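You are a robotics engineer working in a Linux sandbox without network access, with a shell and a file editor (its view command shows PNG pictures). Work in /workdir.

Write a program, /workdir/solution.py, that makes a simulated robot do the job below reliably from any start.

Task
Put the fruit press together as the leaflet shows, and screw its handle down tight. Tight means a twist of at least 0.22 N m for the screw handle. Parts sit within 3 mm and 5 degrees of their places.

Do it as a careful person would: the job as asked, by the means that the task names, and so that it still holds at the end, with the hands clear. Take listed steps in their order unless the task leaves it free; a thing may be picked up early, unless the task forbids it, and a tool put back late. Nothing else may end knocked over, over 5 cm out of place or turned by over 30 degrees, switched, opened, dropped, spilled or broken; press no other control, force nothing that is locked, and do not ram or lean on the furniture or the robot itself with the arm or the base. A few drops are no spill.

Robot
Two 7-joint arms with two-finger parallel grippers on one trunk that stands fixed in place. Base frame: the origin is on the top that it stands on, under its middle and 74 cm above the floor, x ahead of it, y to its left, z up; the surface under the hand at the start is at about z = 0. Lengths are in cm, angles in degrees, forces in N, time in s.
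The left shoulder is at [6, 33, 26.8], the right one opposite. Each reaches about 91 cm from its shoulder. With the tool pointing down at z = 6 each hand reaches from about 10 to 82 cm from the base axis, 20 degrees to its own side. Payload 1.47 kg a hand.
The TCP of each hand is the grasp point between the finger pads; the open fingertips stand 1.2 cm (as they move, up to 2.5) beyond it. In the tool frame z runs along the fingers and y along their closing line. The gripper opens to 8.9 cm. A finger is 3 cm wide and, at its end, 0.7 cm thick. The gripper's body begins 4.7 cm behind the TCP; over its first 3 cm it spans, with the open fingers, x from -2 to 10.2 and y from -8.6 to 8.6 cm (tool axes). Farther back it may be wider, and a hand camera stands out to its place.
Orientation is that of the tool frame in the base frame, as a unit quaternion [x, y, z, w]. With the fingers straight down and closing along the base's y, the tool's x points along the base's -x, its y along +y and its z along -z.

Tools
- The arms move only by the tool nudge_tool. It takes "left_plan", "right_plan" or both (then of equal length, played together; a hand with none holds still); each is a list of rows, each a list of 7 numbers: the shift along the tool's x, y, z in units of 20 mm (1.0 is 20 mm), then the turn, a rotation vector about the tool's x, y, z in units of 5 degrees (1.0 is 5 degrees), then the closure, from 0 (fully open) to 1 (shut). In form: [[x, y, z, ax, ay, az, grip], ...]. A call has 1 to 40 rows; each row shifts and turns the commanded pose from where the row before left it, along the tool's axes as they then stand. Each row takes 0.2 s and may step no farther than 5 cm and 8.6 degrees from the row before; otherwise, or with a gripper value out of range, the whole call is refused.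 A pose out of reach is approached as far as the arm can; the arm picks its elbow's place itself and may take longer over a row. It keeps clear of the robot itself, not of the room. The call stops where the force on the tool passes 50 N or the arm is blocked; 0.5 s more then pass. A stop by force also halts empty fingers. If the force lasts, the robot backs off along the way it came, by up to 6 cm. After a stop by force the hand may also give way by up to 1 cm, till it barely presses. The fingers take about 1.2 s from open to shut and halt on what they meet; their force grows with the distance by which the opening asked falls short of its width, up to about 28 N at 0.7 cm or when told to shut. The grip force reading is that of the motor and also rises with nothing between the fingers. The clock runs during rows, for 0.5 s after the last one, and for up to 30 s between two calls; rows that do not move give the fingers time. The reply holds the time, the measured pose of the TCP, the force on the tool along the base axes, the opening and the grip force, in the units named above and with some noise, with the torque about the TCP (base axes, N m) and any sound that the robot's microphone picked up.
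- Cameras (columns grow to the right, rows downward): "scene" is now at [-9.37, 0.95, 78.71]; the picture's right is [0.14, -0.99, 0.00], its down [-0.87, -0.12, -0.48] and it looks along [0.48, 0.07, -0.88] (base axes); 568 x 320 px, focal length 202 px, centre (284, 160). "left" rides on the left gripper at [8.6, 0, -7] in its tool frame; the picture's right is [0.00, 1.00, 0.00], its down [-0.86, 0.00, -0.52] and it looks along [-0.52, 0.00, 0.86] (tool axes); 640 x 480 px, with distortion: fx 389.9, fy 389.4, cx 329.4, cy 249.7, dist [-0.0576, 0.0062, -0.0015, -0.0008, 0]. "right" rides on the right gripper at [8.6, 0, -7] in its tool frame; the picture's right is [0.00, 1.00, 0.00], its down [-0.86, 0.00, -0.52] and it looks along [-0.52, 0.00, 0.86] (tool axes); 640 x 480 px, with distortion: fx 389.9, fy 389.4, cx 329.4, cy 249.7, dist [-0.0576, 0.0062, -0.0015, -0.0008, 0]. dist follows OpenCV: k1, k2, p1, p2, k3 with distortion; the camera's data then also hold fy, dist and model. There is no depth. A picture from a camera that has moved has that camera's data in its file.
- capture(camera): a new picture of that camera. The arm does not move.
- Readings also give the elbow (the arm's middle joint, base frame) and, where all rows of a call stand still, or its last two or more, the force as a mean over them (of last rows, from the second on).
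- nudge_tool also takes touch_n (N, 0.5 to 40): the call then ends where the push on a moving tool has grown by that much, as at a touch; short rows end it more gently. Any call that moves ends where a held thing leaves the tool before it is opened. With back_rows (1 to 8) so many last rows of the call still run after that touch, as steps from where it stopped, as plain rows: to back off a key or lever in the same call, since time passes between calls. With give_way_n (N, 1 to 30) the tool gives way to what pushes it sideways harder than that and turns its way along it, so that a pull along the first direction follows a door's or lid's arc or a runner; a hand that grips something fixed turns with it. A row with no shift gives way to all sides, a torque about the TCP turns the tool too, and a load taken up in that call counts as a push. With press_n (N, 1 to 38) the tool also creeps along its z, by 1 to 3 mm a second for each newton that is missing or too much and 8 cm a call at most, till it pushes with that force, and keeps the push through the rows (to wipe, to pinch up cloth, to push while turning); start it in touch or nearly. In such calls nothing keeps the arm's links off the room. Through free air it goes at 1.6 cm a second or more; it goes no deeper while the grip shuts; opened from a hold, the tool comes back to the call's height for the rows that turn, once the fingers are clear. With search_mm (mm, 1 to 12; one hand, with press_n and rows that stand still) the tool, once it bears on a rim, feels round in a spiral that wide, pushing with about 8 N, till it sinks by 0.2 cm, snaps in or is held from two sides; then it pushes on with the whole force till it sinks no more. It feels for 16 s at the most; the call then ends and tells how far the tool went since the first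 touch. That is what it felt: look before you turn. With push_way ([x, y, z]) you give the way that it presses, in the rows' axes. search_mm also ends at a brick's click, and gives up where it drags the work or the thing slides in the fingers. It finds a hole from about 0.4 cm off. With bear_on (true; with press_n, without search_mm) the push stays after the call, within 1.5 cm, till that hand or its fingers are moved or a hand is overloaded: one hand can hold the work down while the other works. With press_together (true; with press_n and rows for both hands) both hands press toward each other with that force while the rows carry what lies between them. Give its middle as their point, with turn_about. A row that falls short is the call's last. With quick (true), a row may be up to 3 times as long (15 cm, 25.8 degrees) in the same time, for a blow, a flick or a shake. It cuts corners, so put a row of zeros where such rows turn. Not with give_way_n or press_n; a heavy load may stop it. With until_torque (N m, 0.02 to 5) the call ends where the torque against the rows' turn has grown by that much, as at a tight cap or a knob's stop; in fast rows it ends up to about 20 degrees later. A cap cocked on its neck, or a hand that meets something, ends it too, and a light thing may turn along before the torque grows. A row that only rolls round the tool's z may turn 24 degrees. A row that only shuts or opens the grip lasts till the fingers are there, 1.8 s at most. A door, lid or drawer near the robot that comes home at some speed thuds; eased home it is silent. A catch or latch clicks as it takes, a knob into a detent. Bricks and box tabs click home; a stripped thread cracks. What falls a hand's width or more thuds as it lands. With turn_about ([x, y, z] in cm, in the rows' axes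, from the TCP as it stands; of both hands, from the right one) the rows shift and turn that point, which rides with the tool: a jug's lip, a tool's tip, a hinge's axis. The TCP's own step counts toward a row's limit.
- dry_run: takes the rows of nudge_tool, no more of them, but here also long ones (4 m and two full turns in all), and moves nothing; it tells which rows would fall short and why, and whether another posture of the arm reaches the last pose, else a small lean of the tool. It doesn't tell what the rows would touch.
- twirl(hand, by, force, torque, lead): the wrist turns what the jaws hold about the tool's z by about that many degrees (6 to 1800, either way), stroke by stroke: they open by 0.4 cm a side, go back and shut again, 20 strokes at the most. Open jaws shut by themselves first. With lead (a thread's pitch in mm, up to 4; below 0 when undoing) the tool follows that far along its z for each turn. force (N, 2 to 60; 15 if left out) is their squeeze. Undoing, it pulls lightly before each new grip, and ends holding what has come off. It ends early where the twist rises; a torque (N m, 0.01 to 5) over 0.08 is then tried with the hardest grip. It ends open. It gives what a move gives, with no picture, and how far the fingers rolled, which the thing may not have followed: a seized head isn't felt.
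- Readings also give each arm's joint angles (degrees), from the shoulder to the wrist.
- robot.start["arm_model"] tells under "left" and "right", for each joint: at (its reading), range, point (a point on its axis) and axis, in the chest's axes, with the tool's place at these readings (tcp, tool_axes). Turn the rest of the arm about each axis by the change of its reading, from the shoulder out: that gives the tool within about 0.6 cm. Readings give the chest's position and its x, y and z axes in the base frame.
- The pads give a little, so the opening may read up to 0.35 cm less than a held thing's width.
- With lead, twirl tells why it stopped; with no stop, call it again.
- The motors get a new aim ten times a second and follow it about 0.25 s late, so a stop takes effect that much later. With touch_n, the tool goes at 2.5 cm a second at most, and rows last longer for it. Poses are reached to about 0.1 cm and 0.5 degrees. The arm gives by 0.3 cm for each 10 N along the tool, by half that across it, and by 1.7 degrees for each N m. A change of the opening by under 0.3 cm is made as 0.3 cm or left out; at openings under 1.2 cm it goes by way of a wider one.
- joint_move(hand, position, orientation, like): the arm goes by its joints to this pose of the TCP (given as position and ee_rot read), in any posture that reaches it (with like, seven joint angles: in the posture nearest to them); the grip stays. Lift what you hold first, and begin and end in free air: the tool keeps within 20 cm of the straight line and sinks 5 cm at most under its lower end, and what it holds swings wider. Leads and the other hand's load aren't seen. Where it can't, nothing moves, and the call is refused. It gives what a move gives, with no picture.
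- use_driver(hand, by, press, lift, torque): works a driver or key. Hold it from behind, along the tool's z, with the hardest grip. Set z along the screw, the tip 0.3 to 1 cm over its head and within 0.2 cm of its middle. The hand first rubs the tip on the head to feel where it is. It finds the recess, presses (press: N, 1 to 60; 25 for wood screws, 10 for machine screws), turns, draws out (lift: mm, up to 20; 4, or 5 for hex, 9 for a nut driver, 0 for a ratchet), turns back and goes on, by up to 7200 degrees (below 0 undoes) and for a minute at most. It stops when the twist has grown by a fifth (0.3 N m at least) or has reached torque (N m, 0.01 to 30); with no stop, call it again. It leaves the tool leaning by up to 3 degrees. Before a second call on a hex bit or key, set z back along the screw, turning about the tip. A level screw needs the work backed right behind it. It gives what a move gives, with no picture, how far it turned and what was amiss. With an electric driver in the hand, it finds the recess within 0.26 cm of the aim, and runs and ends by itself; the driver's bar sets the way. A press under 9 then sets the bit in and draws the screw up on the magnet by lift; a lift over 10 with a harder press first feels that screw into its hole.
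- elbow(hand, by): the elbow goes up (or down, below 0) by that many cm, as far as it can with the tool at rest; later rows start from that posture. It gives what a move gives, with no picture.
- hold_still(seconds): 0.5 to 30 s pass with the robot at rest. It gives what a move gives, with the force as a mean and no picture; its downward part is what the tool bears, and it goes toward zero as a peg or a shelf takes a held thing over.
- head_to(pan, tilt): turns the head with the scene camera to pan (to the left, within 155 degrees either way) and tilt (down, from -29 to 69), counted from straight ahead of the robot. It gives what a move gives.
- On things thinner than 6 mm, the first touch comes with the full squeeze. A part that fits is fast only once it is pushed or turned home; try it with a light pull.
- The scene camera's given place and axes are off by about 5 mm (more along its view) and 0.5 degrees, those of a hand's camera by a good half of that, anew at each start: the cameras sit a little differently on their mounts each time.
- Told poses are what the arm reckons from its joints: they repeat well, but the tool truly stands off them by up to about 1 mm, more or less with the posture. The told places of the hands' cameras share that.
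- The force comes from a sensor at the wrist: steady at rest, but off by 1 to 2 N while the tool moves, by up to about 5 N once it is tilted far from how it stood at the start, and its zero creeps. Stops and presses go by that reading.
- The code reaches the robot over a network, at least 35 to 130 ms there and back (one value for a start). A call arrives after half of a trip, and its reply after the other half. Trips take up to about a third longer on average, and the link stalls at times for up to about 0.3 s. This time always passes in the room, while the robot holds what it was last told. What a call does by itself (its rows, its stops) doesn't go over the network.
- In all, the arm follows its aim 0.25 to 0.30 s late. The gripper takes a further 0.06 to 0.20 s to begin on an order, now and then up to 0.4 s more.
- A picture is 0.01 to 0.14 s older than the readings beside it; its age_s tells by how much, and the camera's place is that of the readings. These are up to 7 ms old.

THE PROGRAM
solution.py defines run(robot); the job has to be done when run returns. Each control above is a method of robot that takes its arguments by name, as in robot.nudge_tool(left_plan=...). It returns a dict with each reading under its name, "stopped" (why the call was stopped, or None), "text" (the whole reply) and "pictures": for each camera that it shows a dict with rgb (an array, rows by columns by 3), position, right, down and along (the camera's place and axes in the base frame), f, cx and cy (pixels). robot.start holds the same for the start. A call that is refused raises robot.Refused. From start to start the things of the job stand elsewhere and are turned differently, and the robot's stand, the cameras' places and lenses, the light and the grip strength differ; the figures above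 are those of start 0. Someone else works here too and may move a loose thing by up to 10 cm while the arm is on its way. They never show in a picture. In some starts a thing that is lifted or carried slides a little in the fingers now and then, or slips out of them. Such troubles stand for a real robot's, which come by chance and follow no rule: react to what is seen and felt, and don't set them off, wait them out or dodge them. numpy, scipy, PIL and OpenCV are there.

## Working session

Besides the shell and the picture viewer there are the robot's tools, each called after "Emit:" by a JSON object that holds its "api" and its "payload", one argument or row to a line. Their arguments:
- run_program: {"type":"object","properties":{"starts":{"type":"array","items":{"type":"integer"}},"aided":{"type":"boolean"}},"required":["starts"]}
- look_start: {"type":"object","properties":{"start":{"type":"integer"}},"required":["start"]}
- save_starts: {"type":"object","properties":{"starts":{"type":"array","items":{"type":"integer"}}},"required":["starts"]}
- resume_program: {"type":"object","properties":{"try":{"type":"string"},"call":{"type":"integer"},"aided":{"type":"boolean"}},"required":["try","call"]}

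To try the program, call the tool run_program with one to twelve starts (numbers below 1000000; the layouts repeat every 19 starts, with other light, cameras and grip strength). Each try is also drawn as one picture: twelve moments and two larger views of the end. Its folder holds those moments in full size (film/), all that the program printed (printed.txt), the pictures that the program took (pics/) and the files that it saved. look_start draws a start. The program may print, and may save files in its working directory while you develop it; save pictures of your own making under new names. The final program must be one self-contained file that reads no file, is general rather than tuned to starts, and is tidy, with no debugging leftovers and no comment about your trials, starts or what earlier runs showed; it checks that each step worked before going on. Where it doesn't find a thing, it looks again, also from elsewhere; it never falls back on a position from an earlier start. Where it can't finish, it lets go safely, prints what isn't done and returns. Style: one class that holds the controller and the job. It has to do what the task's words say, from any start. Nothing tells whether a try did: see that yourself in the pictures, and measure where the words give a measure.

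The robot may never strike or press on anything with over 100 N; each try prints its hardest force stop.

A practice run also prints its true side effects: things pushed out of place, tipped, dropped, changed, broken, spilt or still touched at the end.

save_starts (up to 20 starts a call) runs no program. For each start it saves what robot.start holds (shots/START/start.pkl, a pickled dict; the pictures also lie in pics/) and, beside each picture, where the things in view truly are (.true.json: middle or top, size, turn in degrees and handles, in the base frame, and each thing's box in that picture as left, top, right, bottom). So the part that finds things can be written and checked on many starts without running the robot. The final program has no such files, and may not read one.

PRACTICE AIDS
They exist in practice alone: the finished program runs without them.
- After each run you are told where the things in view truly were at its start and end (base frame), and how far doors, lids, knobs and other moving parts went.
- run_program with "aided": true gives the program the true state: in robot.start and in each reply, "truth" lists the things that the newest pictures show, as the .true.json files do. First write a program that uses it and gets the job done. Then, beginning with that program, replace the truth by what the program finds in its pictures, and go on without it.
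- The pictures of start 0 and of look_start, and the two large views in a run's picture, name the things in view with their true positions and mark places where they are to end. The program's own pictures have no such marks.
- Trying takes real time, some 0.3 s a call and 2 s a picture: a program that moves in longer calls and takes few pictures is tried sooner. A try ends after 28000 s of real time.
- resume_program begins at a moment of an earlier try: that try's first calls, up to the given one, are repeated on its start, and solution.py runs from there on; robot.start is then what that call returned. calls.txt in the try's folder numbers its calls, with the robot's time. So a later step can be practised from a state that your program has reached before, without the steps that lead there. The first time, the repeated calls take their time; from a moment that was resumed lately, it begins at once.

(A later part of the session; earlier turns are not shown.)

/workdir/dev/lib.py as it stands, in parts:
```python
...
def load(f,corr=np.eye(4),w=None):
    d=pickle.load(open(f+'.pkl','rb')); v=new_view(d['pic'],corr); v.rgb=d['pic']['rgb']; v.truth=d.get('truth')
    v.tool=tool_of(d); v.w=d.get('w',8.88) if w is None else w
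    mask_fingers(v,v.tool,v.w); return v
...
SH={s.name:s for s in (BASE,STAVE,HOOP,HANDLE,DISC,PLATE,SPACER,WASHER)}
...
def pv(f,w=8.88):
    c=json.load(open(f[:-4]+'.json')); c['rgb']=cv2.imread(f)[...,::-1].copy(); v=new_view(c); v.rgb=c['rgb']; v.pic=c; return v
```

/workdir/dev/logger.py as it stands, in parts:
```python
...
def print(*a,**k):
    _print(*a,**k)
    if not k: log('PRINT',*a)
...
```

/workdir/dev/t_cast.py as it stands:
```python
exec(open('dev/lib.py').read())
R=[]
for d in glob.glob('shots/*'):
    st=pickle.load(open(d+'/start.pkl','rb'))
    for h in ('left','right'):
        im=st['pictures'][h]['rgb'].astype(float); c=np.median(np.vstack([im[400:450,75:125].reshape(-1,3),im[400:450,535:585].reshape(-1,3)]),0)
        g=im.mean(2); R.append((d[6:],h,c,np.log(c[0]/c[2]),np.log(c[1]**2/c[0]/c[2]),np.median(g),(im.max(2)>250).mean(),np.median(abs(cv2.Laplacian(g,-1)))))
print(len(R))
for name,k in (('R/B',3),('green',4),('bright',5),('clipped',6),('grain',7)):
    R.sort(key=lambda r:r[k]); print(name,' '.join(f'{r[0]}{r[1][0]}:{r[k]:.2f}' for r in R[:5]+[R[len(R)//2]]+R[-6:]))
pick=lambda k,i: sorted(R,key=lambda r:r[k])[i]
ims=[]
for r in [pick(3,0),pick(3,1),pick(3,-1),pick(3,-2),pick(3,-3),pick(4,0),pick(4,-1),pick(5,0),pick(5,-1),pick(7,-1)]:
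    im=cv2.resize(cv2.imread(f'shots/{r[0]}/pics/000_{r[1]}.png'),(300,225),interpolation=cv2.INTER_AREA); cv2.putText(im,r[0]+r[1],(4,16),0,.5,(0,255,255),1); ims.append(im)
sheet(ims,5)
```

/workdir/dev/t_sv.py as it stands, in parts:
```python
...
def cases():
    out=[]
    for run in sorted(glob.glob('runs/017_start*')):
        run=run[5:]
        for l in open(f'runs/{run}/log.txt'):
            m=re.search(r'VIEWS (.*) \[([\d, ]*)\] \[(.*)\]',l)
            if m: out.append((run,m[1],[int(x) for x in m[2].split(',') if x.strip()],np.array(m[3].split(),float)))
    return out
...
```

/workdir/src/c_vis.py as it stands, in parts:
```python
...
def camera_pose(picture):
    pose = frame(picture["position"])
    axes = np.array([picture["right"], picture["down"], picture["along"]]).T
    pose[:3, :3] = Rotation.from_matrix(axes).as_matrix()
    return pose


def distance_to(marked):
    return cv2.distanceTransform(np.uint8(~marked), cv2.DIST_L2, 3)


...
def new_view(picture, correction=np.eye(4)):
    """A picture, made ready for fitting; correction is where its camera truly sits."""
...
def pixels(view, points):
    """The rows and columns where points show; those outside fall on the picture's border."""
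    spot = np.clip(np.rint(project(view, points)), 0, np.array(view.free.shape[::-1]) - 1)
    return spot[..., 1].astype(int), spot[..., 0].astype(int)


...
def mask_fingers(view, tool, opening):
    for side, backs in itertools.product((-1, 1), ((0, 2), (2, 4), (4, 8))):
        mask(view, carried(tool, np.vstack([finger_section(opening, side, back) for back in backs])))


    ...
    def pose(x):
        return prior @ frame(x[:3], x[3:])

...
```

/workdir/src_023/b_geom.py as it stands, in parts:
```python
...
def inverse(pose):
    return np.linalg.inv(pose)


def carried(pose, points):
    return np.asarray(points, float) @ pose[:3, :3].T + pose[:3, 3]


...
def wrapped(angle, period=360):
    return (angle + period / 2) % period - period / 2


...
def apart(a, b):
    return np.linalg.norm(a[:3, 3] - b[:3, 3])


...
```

View /tmp/m.png

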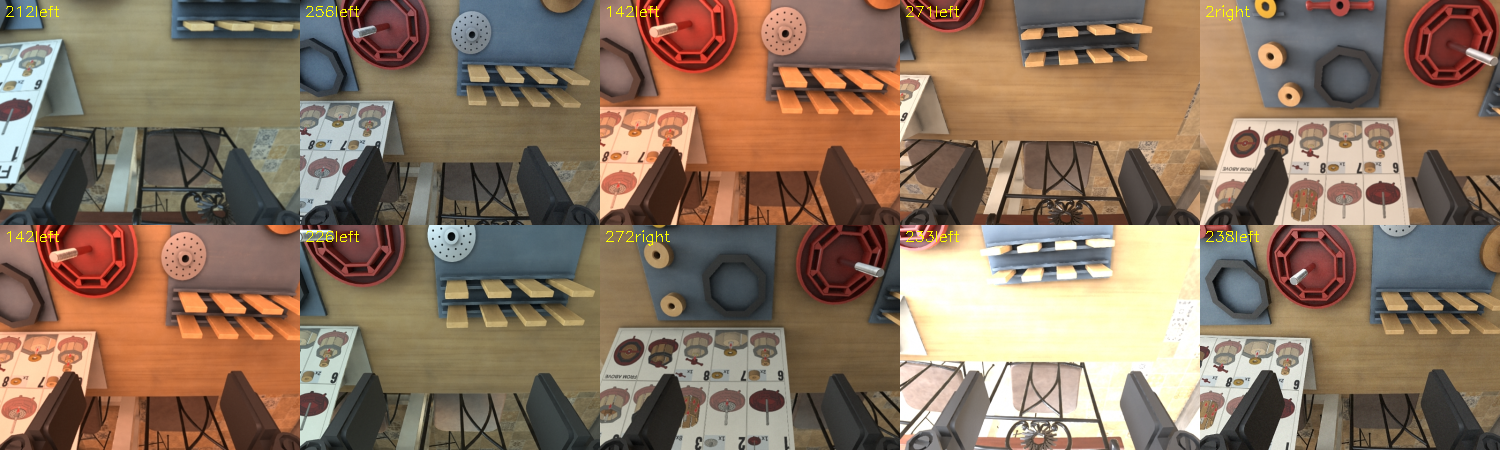

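```bash
cd /workdir
cat > /tmp/c2.py <<'E'
exec(open('dev/lib.py').read())
def fingers(pic):
    w=new_view(pic); M=np.eye(4); M[:3,:3]=np.array([[0,1,0],[-.857,0,-.515],[-.515,0,.857]]).T; M[:3,3]=8.6,0,-7
    mask_fingers(w,w.pose@inverse(M),8.88); return np.median(w.image[distance_to(w.free>0)>8],0)
L=[]
for d in glob.glob('shots/*'):
    st=pickle.load(open(d+'/start.pkl','rb'))
    for h in ('left','right'): L.append((d[6:]+h[0],fingers(st['pictures'][h])))
C=np.array([c for _,c in L]); lv_=C.prod(1)**(1/3); T=C/lv_[:,None]
print('level',np.percentile(lv_,[0,1,5,50,95,99,100]).round(0),L[lv_.argmax()],'tint',np.percentile(T,[1,5,50,95,99],axis=0).round(2).T)
def gates(rgb):
    h,s,v=cv2.cvtColor(np.float32(rgb[None])/255,cv2.COLOR_RGB2HSV)[0].T
    return {"red":(abs(wrapped(h+12))<28)&(s>.15),"wood":(h>12)&(h<65)&(s>.1)&(v>.08),"brass":(h>33)&(h<70)&(s>.3),"steel":(s<.36)&(v>.2),"black":(s<.4)&(v<.42)}
import re,collections
out=collections.defaultdict(list)
for run in [r[5:] for r in sorted(glob.glob('runs/016*')+glob.glob('runs/015*')+glob.glob('runs/02[12]*'))]:
    G={}
    for h in ('left','right'):
        f=f'runs/{run}/pics/000_{h}.png'
        if os.path.exists(f): G[h]=fingers(pv(f).pic)
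    if len(G)<2: continue
    Lg=open(f'runs/{run}/log.txt').read(); seen=set()
    for n,name in re.findall(r'\[(\d+) \d+\]   fit approach (\D+?) 0\.[7-9]',Lg):
        if name in seen: continue
        seen.add(name); d=pickle.load(open(f'runs/{run}/v{int(n):04d}.pkl','rb')); pic=d['pic']
        h=re.findall(r'GRASP (left|right)',Lg[:Lg.index(f'[{n} ')])[-1]
        w=SimpleNamespace(pose=camera_pose(pic)@d['corr'],centre=np.array([pic['cx'],pic['cy']]),focal=np.array([pic['f']]*2),lens=pic['dist'],free=np.ones((480,640)))
        P=min((T for nm,T in d['loose'] if nm==name),key=lambda T:apart(T,d['tool']),default=None)
        if P is None: continue
        sh=SH[name]; px=cv2.blur(pic['rgb'],(3,3))[pixels(w,carried(P,sh.skin))].astype(float); c=G[h]; t=c/c.prod()**(1/3)
        out[name].append([gates(px*g)[sh.colour].mean() for g in (1,np.clip(t,.95,1.05)/t,1/t)])
for k,a in out.items(): a=np.array(a); print(k,len(a),'min',a.min(0).round(2),'mean',a.mean(0).round(2))
E
python3 /tmp/c2.py
```

```text
level [ 38.  39.  42.  53.  68.  75. 118.] ('233l', array([122.433, 116.752, 113.693], dtype=float32)) tint [[0.95 0.96 1.02 1.1  1.13]
 [0.98 0.98 1.   1.02 1.03]
 [0.89 0.91 0.98 1.04 1.06]]
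sieve disc 31 min [0.92 0.92 0.92] mean [0.99 0.99 0.99]
stave 31 min [1. 1. 1.] mean [1. 1. 1.]
hoop 28 min [0.69 0.75 0.69] mean [0.96 0.96 0.96]
pressing plate 26 min [1. 1. 1.] mean [1. 1. 1.]
spacer block 24 min [1. 1. 1.] mean [1. 1. 1.]
washer 22 min [0.7 0.7 1. ] mean [0.99 0.99 1.  ]
handle 22 min [0.4 0.4 0.4] mean [0.97 0.97 0.97]
```

```bash
cd /workdir; ls; wc -l src/*.py; cat build.sh; cat dev/ed.py; cat dev/lib.py
```

```text
build.sh
dev
pics
runs
shots
solution.py
src
src_016
src_018
src_021
src_023
start0
   17 src/a_head.py
  314 src/b_geom.py
  353 src/c_vis.py
  768 src/d_job.py
 1452 total
#!/bin/bash
# ./build.sh dev  -> solution.py with logging;  ./build.sh -> final
cd /workdir; cat src/a_head.py src/b_geom.py src/c_vis.py src/d_job.py > solution.py
[ "$1" = dev ] && cat dev/logger.py >> solution.py
[ -n "$2" ] && cat $2 >> solution.py
python3 -c "import solution" && rm -f log.txt && wc -l solution.py
def sub(s,a,b):
    assert s.count(a)==1,(s.count(a),a)
    return s.replace(a,b)
def cut(s,a,b,new): i=s.index(a); j=s.index(b,i) if b else len(s); return s[:i]+new+s[j:]
class F:
    def __init__(s,n): s.p=f'/workdir/src/{n}.py' if '/' not in n else n; s.t=open(s.p).read()
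    def sub(s,a,b): s.t=sub(s.t,a,b); s.w(); return s
    def cut(s,a,b,new): s.t=cut(s.t,a,b,new); s.w(); return s
    def w(s): open(s.p,'w').write(s.t)
g,v,d=F('b_geom'),F('c_vis'),F('d_job')
import pickle,glob,os,sys
for f in ('a_head','b_geom','c_vis'): exec(open(f'/workdir/src/{f}.py').read())
np.set_printoptions(precision=3, suppress=True, linewidth=200)
def tool_of(d):
    p,R=d['pose']; T=frame(p); T[:3,:3]=R; return T
def load(f,corr=np.eye(4),w=None):
    d=pickle.load(open(f+'.pkl','rb')); v=new_view(d['pic'],corr); v.rgb=d['pic']['rgb']; v.truth=d.get('truth')
    v.tool=tool_of(d); v.w=d.get('w',8.88) if w is None else w
    mask_fingers(v,v.tool,v.w); return v
def draw(v,items,scale=2,crop=None,screens=(),label=''):
    im=v.rgb[...,::-1].copy(); b=cv2.morphologyEx(v.free,cv2.MORPH_GRADIENT,np.ones((2,2)))>0; im[b]=(255,0,255)
    im=cv2.resize(im,None,fx=scale,fy=scale,interpolation=cv2.INTER_CUBIC); uv=np.zeros((1,2))
    for sh,T in items:
        uv=(project(v,carried(T,outline(v,sh,T,screens)[:,:3]))+.5)*scale-.5
        for u in uv:
            if np.all(np.abs(u)<1e4): cv2.circle(im,(int(u[0]*16),int(u[1]*16)),18,(0,255,0),-1,cv2.LINE_AA,4)
    if crop:
        c=np.clip(((uv.min(0)+uv.max(0))/2).astype(int),crop,np.array(im.shape[1::-1])-crop); im=im[c[1]-crop:c[1]+crop,c[0]-crop:c[0]+crop].copy()
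    cv2.putText(im,label,(4,14),0,0.5,(0,255,255),1)
    return im
def sheet(ims,cols,f='/tmp/m.png'):
    ims=list(ims)
    while len(ims)%cols: ims.append(ims[0]*0)
    cv2.imwrite(f,np.vstack([np.hstack(ims[i:i+cols]) for i in range(0,len(ims),cols)]))
RUNS=['runs/009_start5']+[f'runs/010_start{i}' for i in (0,7,9,11,18)]
def truth(run,name): return [t for t in pickle.load(open(run+'/start.pkl','rb'))['truth'] if name in t['name']]
def desc(T): return f'{T[:3,3]} h{heading(T):.2f} t{tilt(T):.1f}'
SH={s.name:s for s in (BASE,STAVE,HOOP,HANDLE,DISC,PLATE,SPACER,WASHER)}
def lv(run,n):
    d=pickle.load(open(f'runs/{run}/v{n:04d}.pkl','rb')); v=new_view(d['pic'],d['corr']); v.rgb=d['pic']['rgb']; v.truth=d['truth']; v.tool=d['tool']; v.w=d['w']; v.base=d['base']
    mask_fingers(v,v.tool,v.w); P=lambda n,T: SimpleNamespace(shape=SH[n],pose=T)
    v.held=d['held'] and P(*d['held']); v.loose=[P(*x) for x in d['loose']]; v.fitted=[P(n,v.base@T) for n,T in d['fitted']]
    v.press=[P('base',v.base)]+v.fitted if v.base is not None else []
    return v
def looks(run): return sorted(int(f[-8:-4]) for f in glob.glob(f'runs/{run}/v*.pkl'))
import json
def pv(f,w=8.88):
    c=json.load(open(f[:-4]+'.json')); c['rgb']=cv2.imread(f)[...,::-1].copy(); v=new_view(c); v.rgb=c['rgb']; v.pic=c; return v
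```

```bash
cd /workdir; cat src/a_head.py src/b_geom.py src/c_vis.py
```

```text
"""Puts the fruit press together as its leaflet shows and screws the handle tight.

Lengths are in cm, angles in degrees. A pose is a 4 x 4 matrix in the base frame; a part's own
frame has its origin in the middle of its underside and z up. Parts are found by fitting the
edges of their shapes to the pictures of the hand cameras.
"""
import functools
import itertools
import time
from collections import Counter
from types import SimpleNamespace

import cv2
import numpy as np
from scipy.optimize import least_squares
from scipy.spatial.transform import Rotation


# ---------------------------------------------------------------- poses

def frame(place=(0, 0, 0), turn=(0, 0, 0)):
    """The pose with this place and this rotation vector."""
    pose = np.eye(4)
    pose[:3, :3] = cv2.Rodrigues(np.radians(np.asarray(turn, float)))[0]
    pose[:3, 3] = place
    return pose


def yawed(angle):
    return frame(turn=(0, 0, angle))


def pitched(angle):
    return frame(turn=(0, angle, 0))


def raised(height):
    return frame((0, 0, height))


def inverse(pose):
    return np.linalg.inv(pose)


def carried(pose, points):
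    return np.asarray(points, float) @ pose[:3, :3].T + pose[:3, 3]


def turn_of(pose):
    return Rotation.from_matrix(pose[:3, :3]).as_rotvec(degrees=True)


def change_to(start, end):
    """The shift and the turn from one pose to another, in the axes of the first."""
    change = inverse(start) @ end
    return np.r_[change[:3, 3], turn_of(change)]


def wrapped(angle, period=360):
    return (angle + period / 2) % period - period / 2


def heading(pose):
    """How far the pose's y axis is turned from the base's, seen from above."""
    return np.degrees(np.arctan2(-pose[0, 1], pose[1, 1]))


def levelled(pose):
    """The pose, stood upright on the table."""
    return frame((*pose[:2, 3], 0)) @ yawed(heading(pose))


def tilt(pose):
    return np.degrees(np.arccos(np.clip(pose[2, 2], -1, 1)))


def slant(tool):
    """How far the fingers are from pointing straight down."""
    return 180 - tilt(tool)


def apart(a, b):
    return np.linalg.norm(a[:3, 3] - b[:3, 3])


def angle_between(a, b):
    return np.linalg.norm(change_to(a, b)[3:])


def grid(*axes):
    return np.array(list(itertools.product(*axes)), float)


def span(half, step):
    count = round(half / step)
    return np.arange(-count, count + 1) * step


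# ---------------------------------------------------------------- shapes
# An edge point is a row of place and tangent; a solid is convex, a row for each of its planes.

def circle(radius, z):
    angle = np.linspace(0, 2 * np.pi, int(20 + 7 * radius), endpoint=False)
    cos, sin = np.cos(angle), np.sin(angle)
    return np.c_[radius * cos, radius * sin, np.full_like(cos, z), -sin, cos, 0 * cos]


def line(start, end, count):
    way = np.subtract(end, start)
    return np.c_[np.linspace(start, end, count), np.tile(way / np.linalg.norm(way), (count, 1))]


def moved(pose, edges):
    return np.c_[carried(pose, edges[:, :3]), edges[:, 3:] @ pose[:3, :3].T]


def eightfold(edges):
    return np.vstack([moved(yawed(45 * k), edges) for k in range(8)])


def octagon(apothem, z, half):
    return eightfold(line((apothem, -half, z), (apothem, half, z), 6))


def cylinder(radius, low, high):
    normals = circle(1, 0)[:, :3]
    return np.vstack([np.c_[normals, np.full(len(normals), -radius)],
                      [0, 0, -1, low], [0, 0, 1, -high]])


def box(low, high):
    return np.vstack([np.c_[-np.eye(3), low], np.c_[np.eye(3), np.negative(high)]])


def wall(inner, outer, low, high):
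    """An eight-sided wall, as eight solids."""
    side = np.vstack([box((inner, -9, low), (outer, 9, high)),
                      [-0.383, 0.924, 0, 0], [-0.383, -0.924, 0, 0]])
    return [side @ yawed(45 * k) for k in range(8)]


def new_shape(name, colour, skin, edges, solids, rods=(), period=0, **more):
    """skin: points that show the colour; rods: (radius, end, end) of round pieces, whose outline
    depends on the view; period: the turn about z after which it looks the same, 0 if round.
    A part also has a height, the width and depth of its proper grasp, pinches (other sites that
    the pads can hold, with their widths), and may be reversible, the same upside down."""
    return SimpleNamespace(name=name, colour=colour, skin=np.asarray(skin)[:, :3],
                           edges=np.vstack(edges), solids=solids, rods=rods, period=period, **more)


def placed(shape, pose):
    """The same shape, told in a frame in which it has this pose."""
    return new_shape(shape.name, shape.colour, carried(pose, shape.skin), [moved(pose, shape.edges)],
                     [solid @ inverse(pose) for solid in shape.solids],
                     [(radius, *carried(pose, ends)) for radius, *ends in shape.rods], shape.period)


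def round_shape(name, colour, tiers, bore, **more):
    """A stack of cylinders (radius, low, high), of which the top one is gripped; bore is the
    radius and the height of the upper edge of its hole."""
    radius, _, height = tiers[-1]
    wide, _, shoulder = tiers[0]
    skin = circle((wide + (radius if len(tiers) > 1 else bore[0])) / 2, shoulder)[::3]
    edges = [circle(*bore)] + [circle(r, high) for r, _, high in tiers]
    edges += [circle(r, low) for r, low, high in tiers if high - low > 0.5]
    pinches = [(yawed(angle) @ raised(max(height - 0.8, height / 2)), 2 * radius)
               for angle in range(0, 180, 15)]
    pinches += [(yawed(angle) @ frame((wide - 0.8, 0, shoulder / 2), (90, 0, 0)), shoulder)
                for angle in range(0, 360, 30)]
    return new_shape(name, colour, skin, edges, [cylinder(*tier) for tier in tiers],
                     [(r, (0, 0, low), (0, 0, high)) for r, low, high in tiers if high - low > 1],
                     height=height, width=2 * radius, pinches=pinches, reversible=len(tiers) == 1, **more)


def base_shape():
    pocket_ends = np.vstack([line((5.35, y, 4.69), (5.85, y, 4.69), 3) for y in (-1.806, 1.806)])
    edges = [octagon(6.615, 4.8, 2.2), octagon(4.525, 4.79, 1.5), octagon(5.083, 4.6, 1.4),
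             octagon(6.106, 4.59, 1.4), eightfold(pocket_ends), circle(8.249, 3.99)]
    solids = [cylinder(8.8, 0, FLOOR), cylinder(0.55, FLOOR, SPINDLE_TOP),
              *wall(4.55, 6.6, FLOOR, 4.5)]
    return new_shape("base", "red", circle(7.6, 3.9)[::4], edges, solids, period=45)


def stave_shape():
    edges = [line((x, y, 1), (x, y, 9.5), 10) for x in (-1.77, 1.77) for y in (-0.49, 0.49)]
    for z in (0.03, 9.97):
        edges += [line((-1.5, y, z), (1.5, y, z), 8) for y in (-0.49, 0.49)]
        edges += [line((x, -0.3, z), (x, 0.3, z), 6) for x in (-1.77, 1.77)]
    skin = grid((-1.2, 0, 1.2), [0], (6, 8, 10))
    pinches = [(frame(site), 1.0) for site in grid((-1.1, 1.1), [0], (6, 7.5, 9))]
    pinches += [(frame((0, 0, z), (0, 0, 90)), 3.6) for z in (6, 7.5, 9)]
    return new_shape("stave", "wood", skin, edges, [box((-1.78, -0.5, 0.02), (1.78, 0.5, 9.98))],
                     period=180, height=10, width=1.0, depth=2.0, pinches=pinches, reversible=True)


def hoop_shape():
    edges = [octagon(6.6, 1.7, 2.4), octagon(5.14, 1.7, 1.8), octagon(6.6, 0, 2.4)]
    solids = wall(5.14, 6.6, 1.3, 1.7) + wall(6.2, 6.6, 0, 1.3)
    return new_shape("hoop", "black", circle(6.0, 1.7)[::4], edges, solids, period=45,
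                     height=1.7, width=1.45, depth=1.1, pinches=[], reversible=False)


def handle_shape():
    shape = round_shape("handle", "red", [(1.7, 0, 2.4)], (0.62, 2.4), depth=1.8)
    shape.period, shape.reversible = 180, False
    for side in (-1, 1):
        shape.rods += [(0.5, (2.0 * side, 0, 1.4), (3.2 * side, 0, 1.4)),
                       (0.48, (3.5 * side, 0, 1.4), (4.7 * side, 0, 1.4))]
        shape.skin = np.vstack([shape.skin, grid(side * np.arange(2.5, 6, 0.8), [0], [1.5])])
    shape.solids.append(cylinder(0.48, -6, 6) @ inverse(raised(1.4) @ pitched(90)))
    return shape


DOWN = pitched(180)   # the tool with its fingers straight down
MAT = 0.8             # the height of the boards that the parts lie on
FLOOR = 2.6           # the height of the base's floor
SPINDLE_TOP = 16.3
ALOFT = 19.5          # the height at which things pass over the press
HOVER = 3.5           # how far from a part the fingertips wait for a last look
SEEN = 0.62           # the likeness from which a thing counts as seen
TIGHT = 0.35          # N m
WIDE_OPEN = 8.92
MOST_SLANT = 58
NEVER = 1000          # a cost that rules a choice out
POCKETS = [yawed(45 * k) @ frame((0, 5.6, FLOOR)) for k in range(8)]
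BASE = base_shape()
STAVE = stave_shape()
HOOP = hoop_shape()
HANDLE = handle_shape()
DISC = round_shape("sieve disc", "steel", [(4.3, 0, 0.3), (1.2, 0.3, 2.4)], (0.65, 2.4), depth=1.4)
PLATE = round_shape("pressing plate", "wood", [(4.8, 0, 1.2), (1.8, 1.2, 4.0)], (0.65, 4.0), depth=1.4)
SPACER = round_shape("spacer block", "wood", [(2.4, 0, 2.6)], (0.66, 2.4), depth=1.5)
WASHER = round_shape("washer", "brass", [(1.9, 0, 0.6)], (0.69, 0.47), depth=0.5)
RAILS = [box((-3.3, y - 0.3, 0), (3.3, y + 0.3, 1.8)) for y in (-0.9, 0.9)]   # beside a stave in the rack
TRAY = cylinder(8.85, 0, 3.9)
LEAFLET = np.vstack([box((16, -55, 0), (40, 2, 27)), [-0.94, 0, 0.34, 16]])    # its room, from the press
WRIST = np.vstack([circle(5, -19)[::4, :3], circle(9, -22)[::4, :3], circle(9, -28)[::4, :3]])
COUNTS = {"sieve disc": 1, "stave": 8, "hoop": 1, "pressing plate": 1, "spacer block": 2,
          "washer": 1, "handle": 1}


def fingertip(opening):
    """How far the fingertips stand beyond the TCP: they swing on links."""
    return np.sqrt(5.5 ** 2 - (opening / 2 - 0.894) ** 2) - 3.0


def closure_for(opening):
    return float(np.clip(1 - opening / WIDE_OPEN, 0, 1))


def finger_section(opening, side, back):
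    """Points round a finger in the tool frame, this far behind its tip."""
    half = np.interp(back, (2, 8), (1.5, 1.9))
    thickness = np.interp(back, (0, 2, 4, 8), (0.7, 1.3, 1.9, 4.2))
    return grid((-half, 0, half), side * (opening / 2 + np.array([0, thickness / 2, thickness])),
                [fingertip(opening) - back])


@functools.cache
def gripper_points(opening):
    """Points on the fingers, the body, the camera and the wrist, in the tool frame."""
    fingers = [finger_section(opening, side, back) for side in (-1, 1) for back in np.arange(0.2, 9)]
    return np.vstack(fingers + [grid(span(2, 1), span(5, 1), (-4.7, -6, -7.5)),
                                grid(np.arange(3.2, 10.3), span(3, 1), (-4.7, -8)),
                                grid(span(4.5, 1.5), span(4.5, 1.5), (-10, -14))])


def end_over_end(shape):
    return frame((0, 0, shape.height), (180, 0, 0))


def new_grasp(shape, tool, width, penalty, proper):
    """A grasp, and its twin if the part is reversible. tool: the tool's pose in the part's frame;
    hold: the pose in the tool frame by which the part counts as upright."""
    return [SimpleNamespace(tool=flip @ tool, hold=inverse(tool), width=width, penalty=penalty, proper=proper)
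            for flip in (np.eye(4), end_over_end(shape))[:1 + shape.reversible]]


def proper_grasps(shape):
    """The grasps from above by which a part can be fitted; the first is a straight one."""
    if shape is HOOP:
        sites = [yawed(45 * k) @ frame((0, 5.87, 0)) @ yawed(flip) for k in range(8) for flip in (0, 180)]
    else:
        sites = [yawed(angle) for angle in range(0, 360, shape.period or 15)]
    for site, lean in itertools.product(sites, (0, -8, 8, -16, 16, -24, 24)):
        tips = shape.height - shape.depth + 0.8 * abs(np.sin(np.radians(lean)))
        tool = site @ raised(tips) @ pitched(lean) @ raised(fingertip(shape.width)) @ DOWN
        yield from new_grasp(shape, tool, shape.width, abs(lean) / 2, True)


def makeshift_grasps(shape):
    """Grasps that only serve to stand a fallen part up; they may use a mere corner of the pads."""
    for (site, width), lean, flip, aside, depth in itertools.product(
            shape.pinches, range(0, 360, 15), (0, 180), (-1.2, 0, 1.2), (0.28, 0.9)):
        tool = site @ pitched(lean) @ yawed(flip) @ frame((aside, 0, fingertip(width) - depth)) @ DOWN
        if slant(tool) < 95:
            penalty = 16 + slant(tool) / 10 + 1.5 * abs(aside) - 4 * depth + shape.height - site[2, 3]
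            yield from new_grasp(shape, tool, width, penalty, False)


def stance(shape, hold, width):
    """The tool's pose that sets a held part down on the origin, as upright as the hand can, and a
    cost for the tilt that is left. A stave either stands upright or is laid flat."""
    rests = [(0, angle) for angle in range(0, 46, 5)]
    if shape is STAVE:
        rests = [(0, 0)] + [(side, angle) for _, angle in rests for side in (90, -90)]
    for side, angle in rests:
        tool = frame(turn=(side, 0, 0)) @ inverse(hold)
        axis = np.cross((0, 0, 1), tool[:3, 2])
        tool = frame(turn=axis / (np.linalg.norm(axis) + 1e-9) * angle) @ tool
        points = carried(tool @ hold, shape.edges[:, :3])
        tool = frame(-np.r_[points.mean(0)[:2], points[:, 2].min()]) @ tool
        if slant(tool) < MOST_SLANT and carried(tool, gripper_points(width))[:, 2].min() > 0.1:
            return tool, abs(side) / 5 + angle / 3
    return tool, NEVER


def makeshift_cost(shape, grasp):
    if clearance(carried(inverse(grasp.hold), gripper_points(grasp.width + 1.2)), shape.solids) < 0.3:
        return NEVER
    return stance(shape, grasp.hold, grasp.width)[1]


def outside(points, solid):
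    """How far each point is outside a solid; below 0 within it."""
    return (points @ solid[:, :3].T + solid[:, 3]).max(-1)


def clearance(points, solids):
    return min((outside(points, solid).min() for solid in solids), default=NEVER)


# ---------------------------------------------------------------- pictures

def camera_pose(picture):
    pose = frame(picture["position"])
    axes = np.array([picture["right"], picture["down"], picture["along"]]).T
    pose[:3, :3] = Rotation.from_matrix(axes).as_matrix()
    return pose


def distance_to(marked):
    return cv2.distanceTransform(np.uint8(~marked), cv2.DIST_L2, 3)


def colour_distances(rgb):
    """How far each pixel is from each of a few colours, taken widely enough for any light."""
    hue, saturation, value = cv2.split(cv2.cvtColor(rgb / 255, cv2.COLOR_RGB2HSV))
    return {"red": distance_to((abs(wrapped(hue + 12)) < 28) & (saturation > 0.15)),
            "wood": distance_to((hue > 12) & (hue < 65) & (saturation > 0.1) & (value > 0.08)),
            "brass": distance_to((hue > 33) & (hue < 70) & (saturation > 0.3)),
            "steel": distance_to((saturation < 0.36) & (value > 0.2)),
            "black": distance_to((saturation < 0.4) & (value < 0.42))}


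def edge_distances(rgb, boldness=1):
    """For eight directions, how far each pixel is from an edge that runs that way. Slopes that a
    wide blur keeps are shading, not edges."""
    def slopes(blur):
        image = cv2.GaussianBlur(np.sqrt(rgb + 20), (0, 0), blur)
< truncated lines 361-387 >
...amespace(**{**vars(view), "distances": edge_distances(view.image, 1.7)})


def project(view, points, correction=np.eye(4)):
    local = carried(inverse(view.pose @ correction), points)
    depth = np.maximum(local[..., 2], 0.1)
    x, y = local[..., 0] / depth, local[..., 1] / depth
    k1, k2, p1, p2, k3 = view.lens
    r = np.minimum(x * x + y * y, 2)
    gain = 1 + r * (k1 + r * (k2 + r * k3))
    return np.stack([x * gain + 2 * p1 * x * y + p2 * (r + 2 * x * x),
                     y * gain + 2 * p2 * x * y + p1 * (r + 2 * y * y)], -1) * view.focal + view.centre


def pixels(view, points):
    """The rows and columns where points show; those outside fall on the picture's border."""
    spot = np.clip(np.rint(project(view, points)), 0, np.array(view.free.shape[::-1]) - 1)
    return spot[..., 1].astype(int), spot[..., 0].astype(int)


def mask(view, points):
    """Leaves what these points enclose in the picture out of all fitting."""
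    hull = cv2.convexHull(np.int32(np.rint(project(view, points))))
    cv2.fillConvexPoly(view.free, hull, 0)
    cv2.polylines(view.free, [hull], True, 0, 2)


def mask_fingers(view, tool, opening):
    for side, backs in itertools.product((-1, 1), ((0, 2), (2, 4), (4, 8))):
        mask(view, carried(tool, np.vstack([finger_section(opening, side, back) for back in backs])))


def middle_of(part):
    return carried(part.pose, (0, 0, part.shape.height / 2))


def solids_of(parts):
    return [solid @ inverse(part.pose) for part in parts for solid in part.shape.solids]


def hidden(eye, points, solids):
    """Which points lie behind or within one of the solids."""
    behind = np.zeros(len(points), bool)
    for planes in solids:
        slope = (points - eye) @ planes[:, :3].T + 1e-9
        cross = -(planes[:, :3] @ eye + planes[:, 3] + 0.04) / slope
        enter = np.where(slope < 0, cross, 0).max(1)
        behind |= enter < np.where(slope > 0, cross, 1).min(1).clip(max=1)
    return behind


def outline(view, shape, pose, screens=()):
    """The edges of a shape that face the camera and that no screening solid hides."""
    eye = carried(inverse(pose), view.pose[:3, 3])
    edges = [shape.edges]
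    for radius, start, end in shape.rods:
        axis = line(start, end, 7)[1:-1]
        across = np.cross(axis[0, 3:], eye - start)
        distance = max(np.linalg.norm(across), 1.01 * radius)
        sine = radius / distance
        toward = np.cross(across, axis[0, 3:]) * sine
        for side in (-1, 1):
            edges.append(axis + np.r_[(toward + side * across * np.sqrt(1 - sine ** 2)) * sine, 0, 0, 0])
    edges = np.vstack(edges)
    return edges[~hidden(eye, edges[:, :3], shape.solids + [solid @ pose for solid in screens])]


def picture_edges(view, edges):
    """Where edges show in the picture, their directions there, and how long they look."""
    spots = project(view, edges[:, :3])
    ways = project(view, edges[:, :3] + 0.01 * edges[:, 3:]) - spots
    lengths = np.linalg.norm(ways, axis=1) + 1e-9
    return spots, ways / lengths[:, None], lengths


def evidence(view, shape, pose, shifts, slack, screens, most):
    """For each shift of the pose: the shares of the shape's edges that the picture bears out and
    that are in sight at all, and the same for its colour."""
    skin = carried(pose, shape.skin)
    rows, columns = pixels(view, skin[~hidden(view.pose[:3, 3], skin, screens)] + shifts[:, None])
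    free = view.free[rows, columns]
    colour = view.colours[shape.colour]
    coloured = ((colour[rows, columns] == 0) * free).sum(1)
    edges = moved(pose, outline(view, shape, pose, screens))
    if len(edges) < 12:
        return np.zeros((4, len(shifts)))
    edges = edges[np.linspace(0, len(edges) - 1, min(most, len(edges))).astype(int)]
    _, ways, lengths = picture_edges(view, edges)
    bins = np.rint(np.arctan2(ways[:, 1], ways[:, 0]) * 8 / np.pi).astype(int) % 8
    rows, columns = pixels(view, edges[:, :3] + shifts[:, None])
    reach = 1.2 + slack * view.focal[0] / apart(view.pose, pose)
    weights = view.free[rows, columns] * lengths / lengths.sum()
    distances = view.distances[bins, rows, columns]
    if shape.name == "stave":
        distances = np.maximum(distances, colour[rows, columns] - 2.5)
    near = np.clip(1.6 - distances / reach, 0, 1)
    return (near * weights).sum(1), weights.sum(1), coloured, free.sum(1)


def likeness(views, shape, pose, shifts=np.zeros((1, 3)), slack=0.0, screens=(), most=400):
    """From 0 to 1, how well the pictures show the shape at the pose, for each shift of it."""
    edges, in_sight, coloured, skin = np.sum(
        [evidence(view, shape, pose, shifts, slack, screens, most) for view in views], 0)
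    colour = np.minimum(1, 0.2 + 1.2 * coloured / skin.clip(1))
    return colour * edges / in_sight.clip(0.6 * len(views) ** 0.75)


def nearest_edges(view, edges, reach):
    """The picture's edges within reach of the given ones: which have one, its spot, its normal."""
    spots, ways, _ = picture_edges(view, edges)
    normals = np.c_[-ways[:, 1], ways[:, 0]]
    offsets = span(reach + 1, 0.5)
    across = spots[:, None] + normals[:, None] * offsets[:, None]
    profile = sum(cv2.remap(view.image, np.float32(across + along * ways[:, None]), None,
                            cv2.INTER_LINEAR) for along in (-1.5, 0, 1.5)) / 3
    step = np.linalg.norm(profile[:, 2:] - profile[:, :-2], axis=2)
    before, here, after = step[:, :-2], step[:, 1:-1], step[:, 2:]
    offsets = offsets[2:-2]
    peaks = here * (here >= after) * (here > before) * np.exp(-0.85 * (offsets / reach) ** 2)
    best = np.arange(len(edges)), peaks.argmax(1)
    fine = 0.25 * (before - after)[best] / np.minimum((before - 2 * here + after)[best], -1e-6)
    found = (peaks[best] > 3) & (view.free[pixels(view, edges[:, :3])] > 0)
    return found, (spots + normals * (offsets[best[1]] + fine)[:, None])[found], normals[found]


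def fit_edges(views, shape, prior, spread, start, screens=()):
    """The pose near start that lays the shape's edges on those of the pictures; spread tells how
    far it is likely to be from the prior, along and about the prior's axes."""
    state = change_to(prior, start)
    stiffness = np.asarray(spread, float) ** -2

    def pose(x):
        return prior @ frame(x[:3], x[3:])

    def misfit(x):
        return np.concatenate([((project(view, carried(pose(x), points)) - spots) * normals).sum(1)
                               for view, points, spots, normals in matches])

    for reach in (4, 3, 2, 1.5):
        matches = []
        for view in views:
            edges = outline(view, shape, pose(state), screens)
            if len(edges) >= 12:
                found, spots, normals = nearest_edges(view, moved(pose(state), edges), reach)
                matches.append((view, edges[found, :3], spots, normals))
        for _ in range(3 if matches else 0):
            error, *stepped = (misfit(state + step) for step in 1e-3 * np.eye(7, 6, -1))
            slopes = (np.array(stepped) - error) / 1e-3
            weighted = slopes / (1 + (error * 3 / reach) ** 2)
            state -= np.linalg.solve(weighted @ slopes.T + np.diag(stiffness),
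                                     weighted @ error + stiffness * state)
    return pose(state)


def fit_camera(views, poses):
    """From the base as it seems to stand in several views: its pose, where the camera truly sits,
    and the misfit in pixels that is left."""
    points = BASE.edges[::5, :3]
    seen = [project(view, carried(pose, points)) for view, pose in zip(views, poses)]
    first = levelled(poses[0])
    spread = np.array([3, 3, 0.01, 10, 0.3, 0.3, 0.6, 0.3, 0.3, 0.3])

    def unpack(x):
        return first @ frame(x[:3], (0, 0, x[3])), frame(x[4:7], x[7:])

    def misfit(x):
        pose, correction = unpack(x)
        return np.r_[np.ravel([project(view, carried(pose, points), correction) - spots
                               for view, spots in zip(views, seen)]), x / spread]

    answer = least_squares(misfit, np.zeros(10))
    return *unpack(answer.x), np.sqrt(np.mean(answer.fun ** 2))


def home_in(views, shape, guess, shifts, turns, spread, screens=(), doubt=0.0):
    """The best pose near a guess, and its likeness. Shifts and turns are in the guess's axes;
    doubt is what a pose loses for lying a whole spread from the guess."""
    shifts = shifts @ guess[:3, :3].T
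    tries = []
    for turn in turns:
        pose = guess @ turn
        scores = likeness(views, shape, pose, shifts, 0.1, screens, 80)
        tries.append((scores.max(), frame(shifts[scores.argmax()]) @ pose))
    starts = [pose for _, pose in sorted(tries, key=lambda entry: -entry[0])[:3]]
    fits = [fit_edges(views, shape, guess, spread, start, screens) for start in starts + [guess]]
    return max(((likeness(views, shape, pose, screens=screens)[0], pose) for pose in fits),
               key=lambda fit: fit[0] - doubt * np.linalg.norm(change_to(guess, fit[1]) / spread))


def refine(view, shape, guess, screens=()):
    """A resting part's pose near a guess, and its likeness; it may lie askew on an edge."""
    turns = [yawed(angle) for angle in ((-4, 0, 4) if shape.period else [0])]
    depth = 0.1 if shape is STAVE else 0.8
    spread = [1, 1, depth / 2, 0.3, 0.3, 6]
    level = home_in([view], shape, guess, grid(span(0.8, 0.2), span(0.8, 0.2), span(depth, 0.4)),
                    turns, spread, screens)
    if shape.name in ("base", "stave") or level[0] < 0.3:
        return level
    turns = [frame(turn=carried(yawed(way), (angle, 0, 0)))
             for angle in (0, 7, 15) for way in range(0, 360 if angle else 1, 45)]
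    spread[3:5] = 12, 12
    askew = home_in([view], shape, level[1], grid(span(0.6, 0.2), span(0.6, 0.2), span(0.4, 0.4)),
                    turns, spread, screens)
    return askew if askew[0] > level[0] + 0.05 else level


def spot_all(view, shape, around, radius, most, screens=()):
    """Up to so many poses at which the picture shows the shape, within a radius of a place."""
    shifts = grid(span(3, 0.6), span(3, 0.6), [0])
    ground = 0 if shape.name == "base" else MAT
    rests = [raised(ground) @ yawed(angle) for angle in span(shape.period / 2, 7.5)]
    tries = []
    for tile in grid(span(radius, 6), span(radius, 6), [0]) + [*around[:2], 0]:
        if view.free[pixels(view, tile + shifts + rests[0][:3, 3] + shape.skin.mean(0))].any():
            for rest in rests:
                scores = likeness([view], shape, frame(tile) @ rest, shifts, 0.35, screens, 60)
                tries.append((scores.max(), frame(tile + shifts[scores.argmax()]) @ rest))
    guesses = []
    for score, pose in sorted(tries, key=lambda entry: -entry[0]):
        if score > 0.45 and all(apart(pose, other) > 1.5 for other in guesses):
            guesses.append(pose)
    poses = [refine(view, shape, guess, screens)[1] for guess in guesses[:2 * most + 3]]
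    poses = [pose for pose in poses
             if view.free[pixels(view, carried(pose, shape.edges[:, :3]))].mean() > 0.85]
    rest_of_view = SimpleNamespace(**{**vars(view), "free": view.free.copy()})
    found = []
    while poses and len(found) < most:
        scores = [likeness([rest_of_view], shape, pose, screens=screens)[0] for pose in poses]
        if max(scores) < SEEN:
            break
        found.append(poses.pop(np.argmax(scores)))
        mask(rest_of_view, carried(found[-1], shape.edges[:, :3]))
    return found


def attitudes(shape):
    """Turns, in coarse steps, that cover all the ways in which a part may look as it lies."""
    spins = range(0, shape.period or 1, 45 if shape is STAVE else 15)
    for slope in np.arange(0, 91 if shape.reversible or shape is HANDLE else 181, 22.5):
        ways = np.linspace(0, 360, max(1, round(24 * np.sin(np.radians(slope)))), endpoint=False)
        for way, spin in itertools.product(ways, spins):
            yield yawed(way) @ pitched(slope) @ yawed(spin)


def likely_places(views, shape, places):
    """Those places that have the part's colour and an edge nearby in every view that shows them."""
    radius = 5.5 if shape is HOOP else 0
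    votes = sights = 0
    for view in views:
        spots = pixels(view, places)
        scale = view.focal[0] / np.linalg.norm(places - view.pose[:3, 3], axis=1)
        votes += (view.free[spots] * (view.colours[shape.colour][spots] < max(radius, 0.8) * scale)
                  * (view.distances.min(0)[spots] < max(radius, 2) * scale))
        sights += view.free[spots]
    return places[(votes >= 2) & (votes == sights)]


def settle(views, shape, guess, screens):
    """The best pose near a coarse guess, shifted and turned any way, and its likeness."""
    for size, axis in itertools.product((1, 0.5), np.eye(3)):
        shifts = grid(*[span(size, size / 2)] * 3)
        poses = [guess @ frame(turn=axis * angle * size) for angle in (0, -10, 10)]
        scores = np.array([likeness(views, shape, pose, shifts, 0.33 * size, most=50) for pose in poses])
        turn, shift = np.unravel_index(scores.argmax(), scores.shape)
        guess = frame(shifts[shift]) @ poses[turn]
    for _ in range(2):
        guess = fit_edges(views, shape, guess, [1, 1, 1, 10, 10, 10], guess, screens)
    return likeness(views, shape, guess, screens=screens)[0], guess


def spot_fallen(views, shape, places, screens):
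    """The poses, best first, at which several views agree on a part that may lie any way up with
    its middle at one of these places."""
    middle = raised(shape.height / 2)
    centred = placed(shape, inverse(middle))
    bold = [emboldened(view) for view in views]
    places = likely_places(bold, shape, places)
    tiles = [places[(places // 10 == tile).all(1)] for tile in np.unique(places // 10, axis=0)]
    tries = []
    for turn, tile in itertools.product(attitudes(shape), tiles):
        tile = tile[tile[:, 2] + carried(turn, centred.edges[:, :3])[:, 2].min() > -0.6]
        if len(tile):
            scores = likeness(bold, centred, frame(tile.mean(0)) @ turn, tile - tile.mean(0), 0.5, most=40)
            tries.append((scores.max() + 0.05 * (tilt(turn) < 91), frame(tile[scores.argmax()]) @ turn))
    guesses = []
    for _, pose in sorted(tries, key=lambda entry: -entry[0]):
        if len(guesses) < 20 and sum(apart(pose, other) < 3 for other in guesses) < 4:
            guesses.append(pose)
    if shape is HANDLE:   # only the height of its bar tells its two faces apart
        guesses = guesses[:10] + [guess @ frame(turn=(180, 0, 0)) for guess in guesses[:10]]
    fits = []
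    for score, pose in (settle(views, centred, guess, screens) for guess in guesses):
        pose = pose @ inverse(middle)
        if shape.reversible and tilt(pose) > 90:
            pose = pose @ end_over_end(shape)
        if score > SEEN and carried(pose, shape.edges[:, :3])[:, 2].min() > -0.4:
            fits.append((score + 0.1 * (tilt(pose) < 60), pose))
    return [pose for _, pose in sorted(fits, key=lambda entry: -entry[0])]
```

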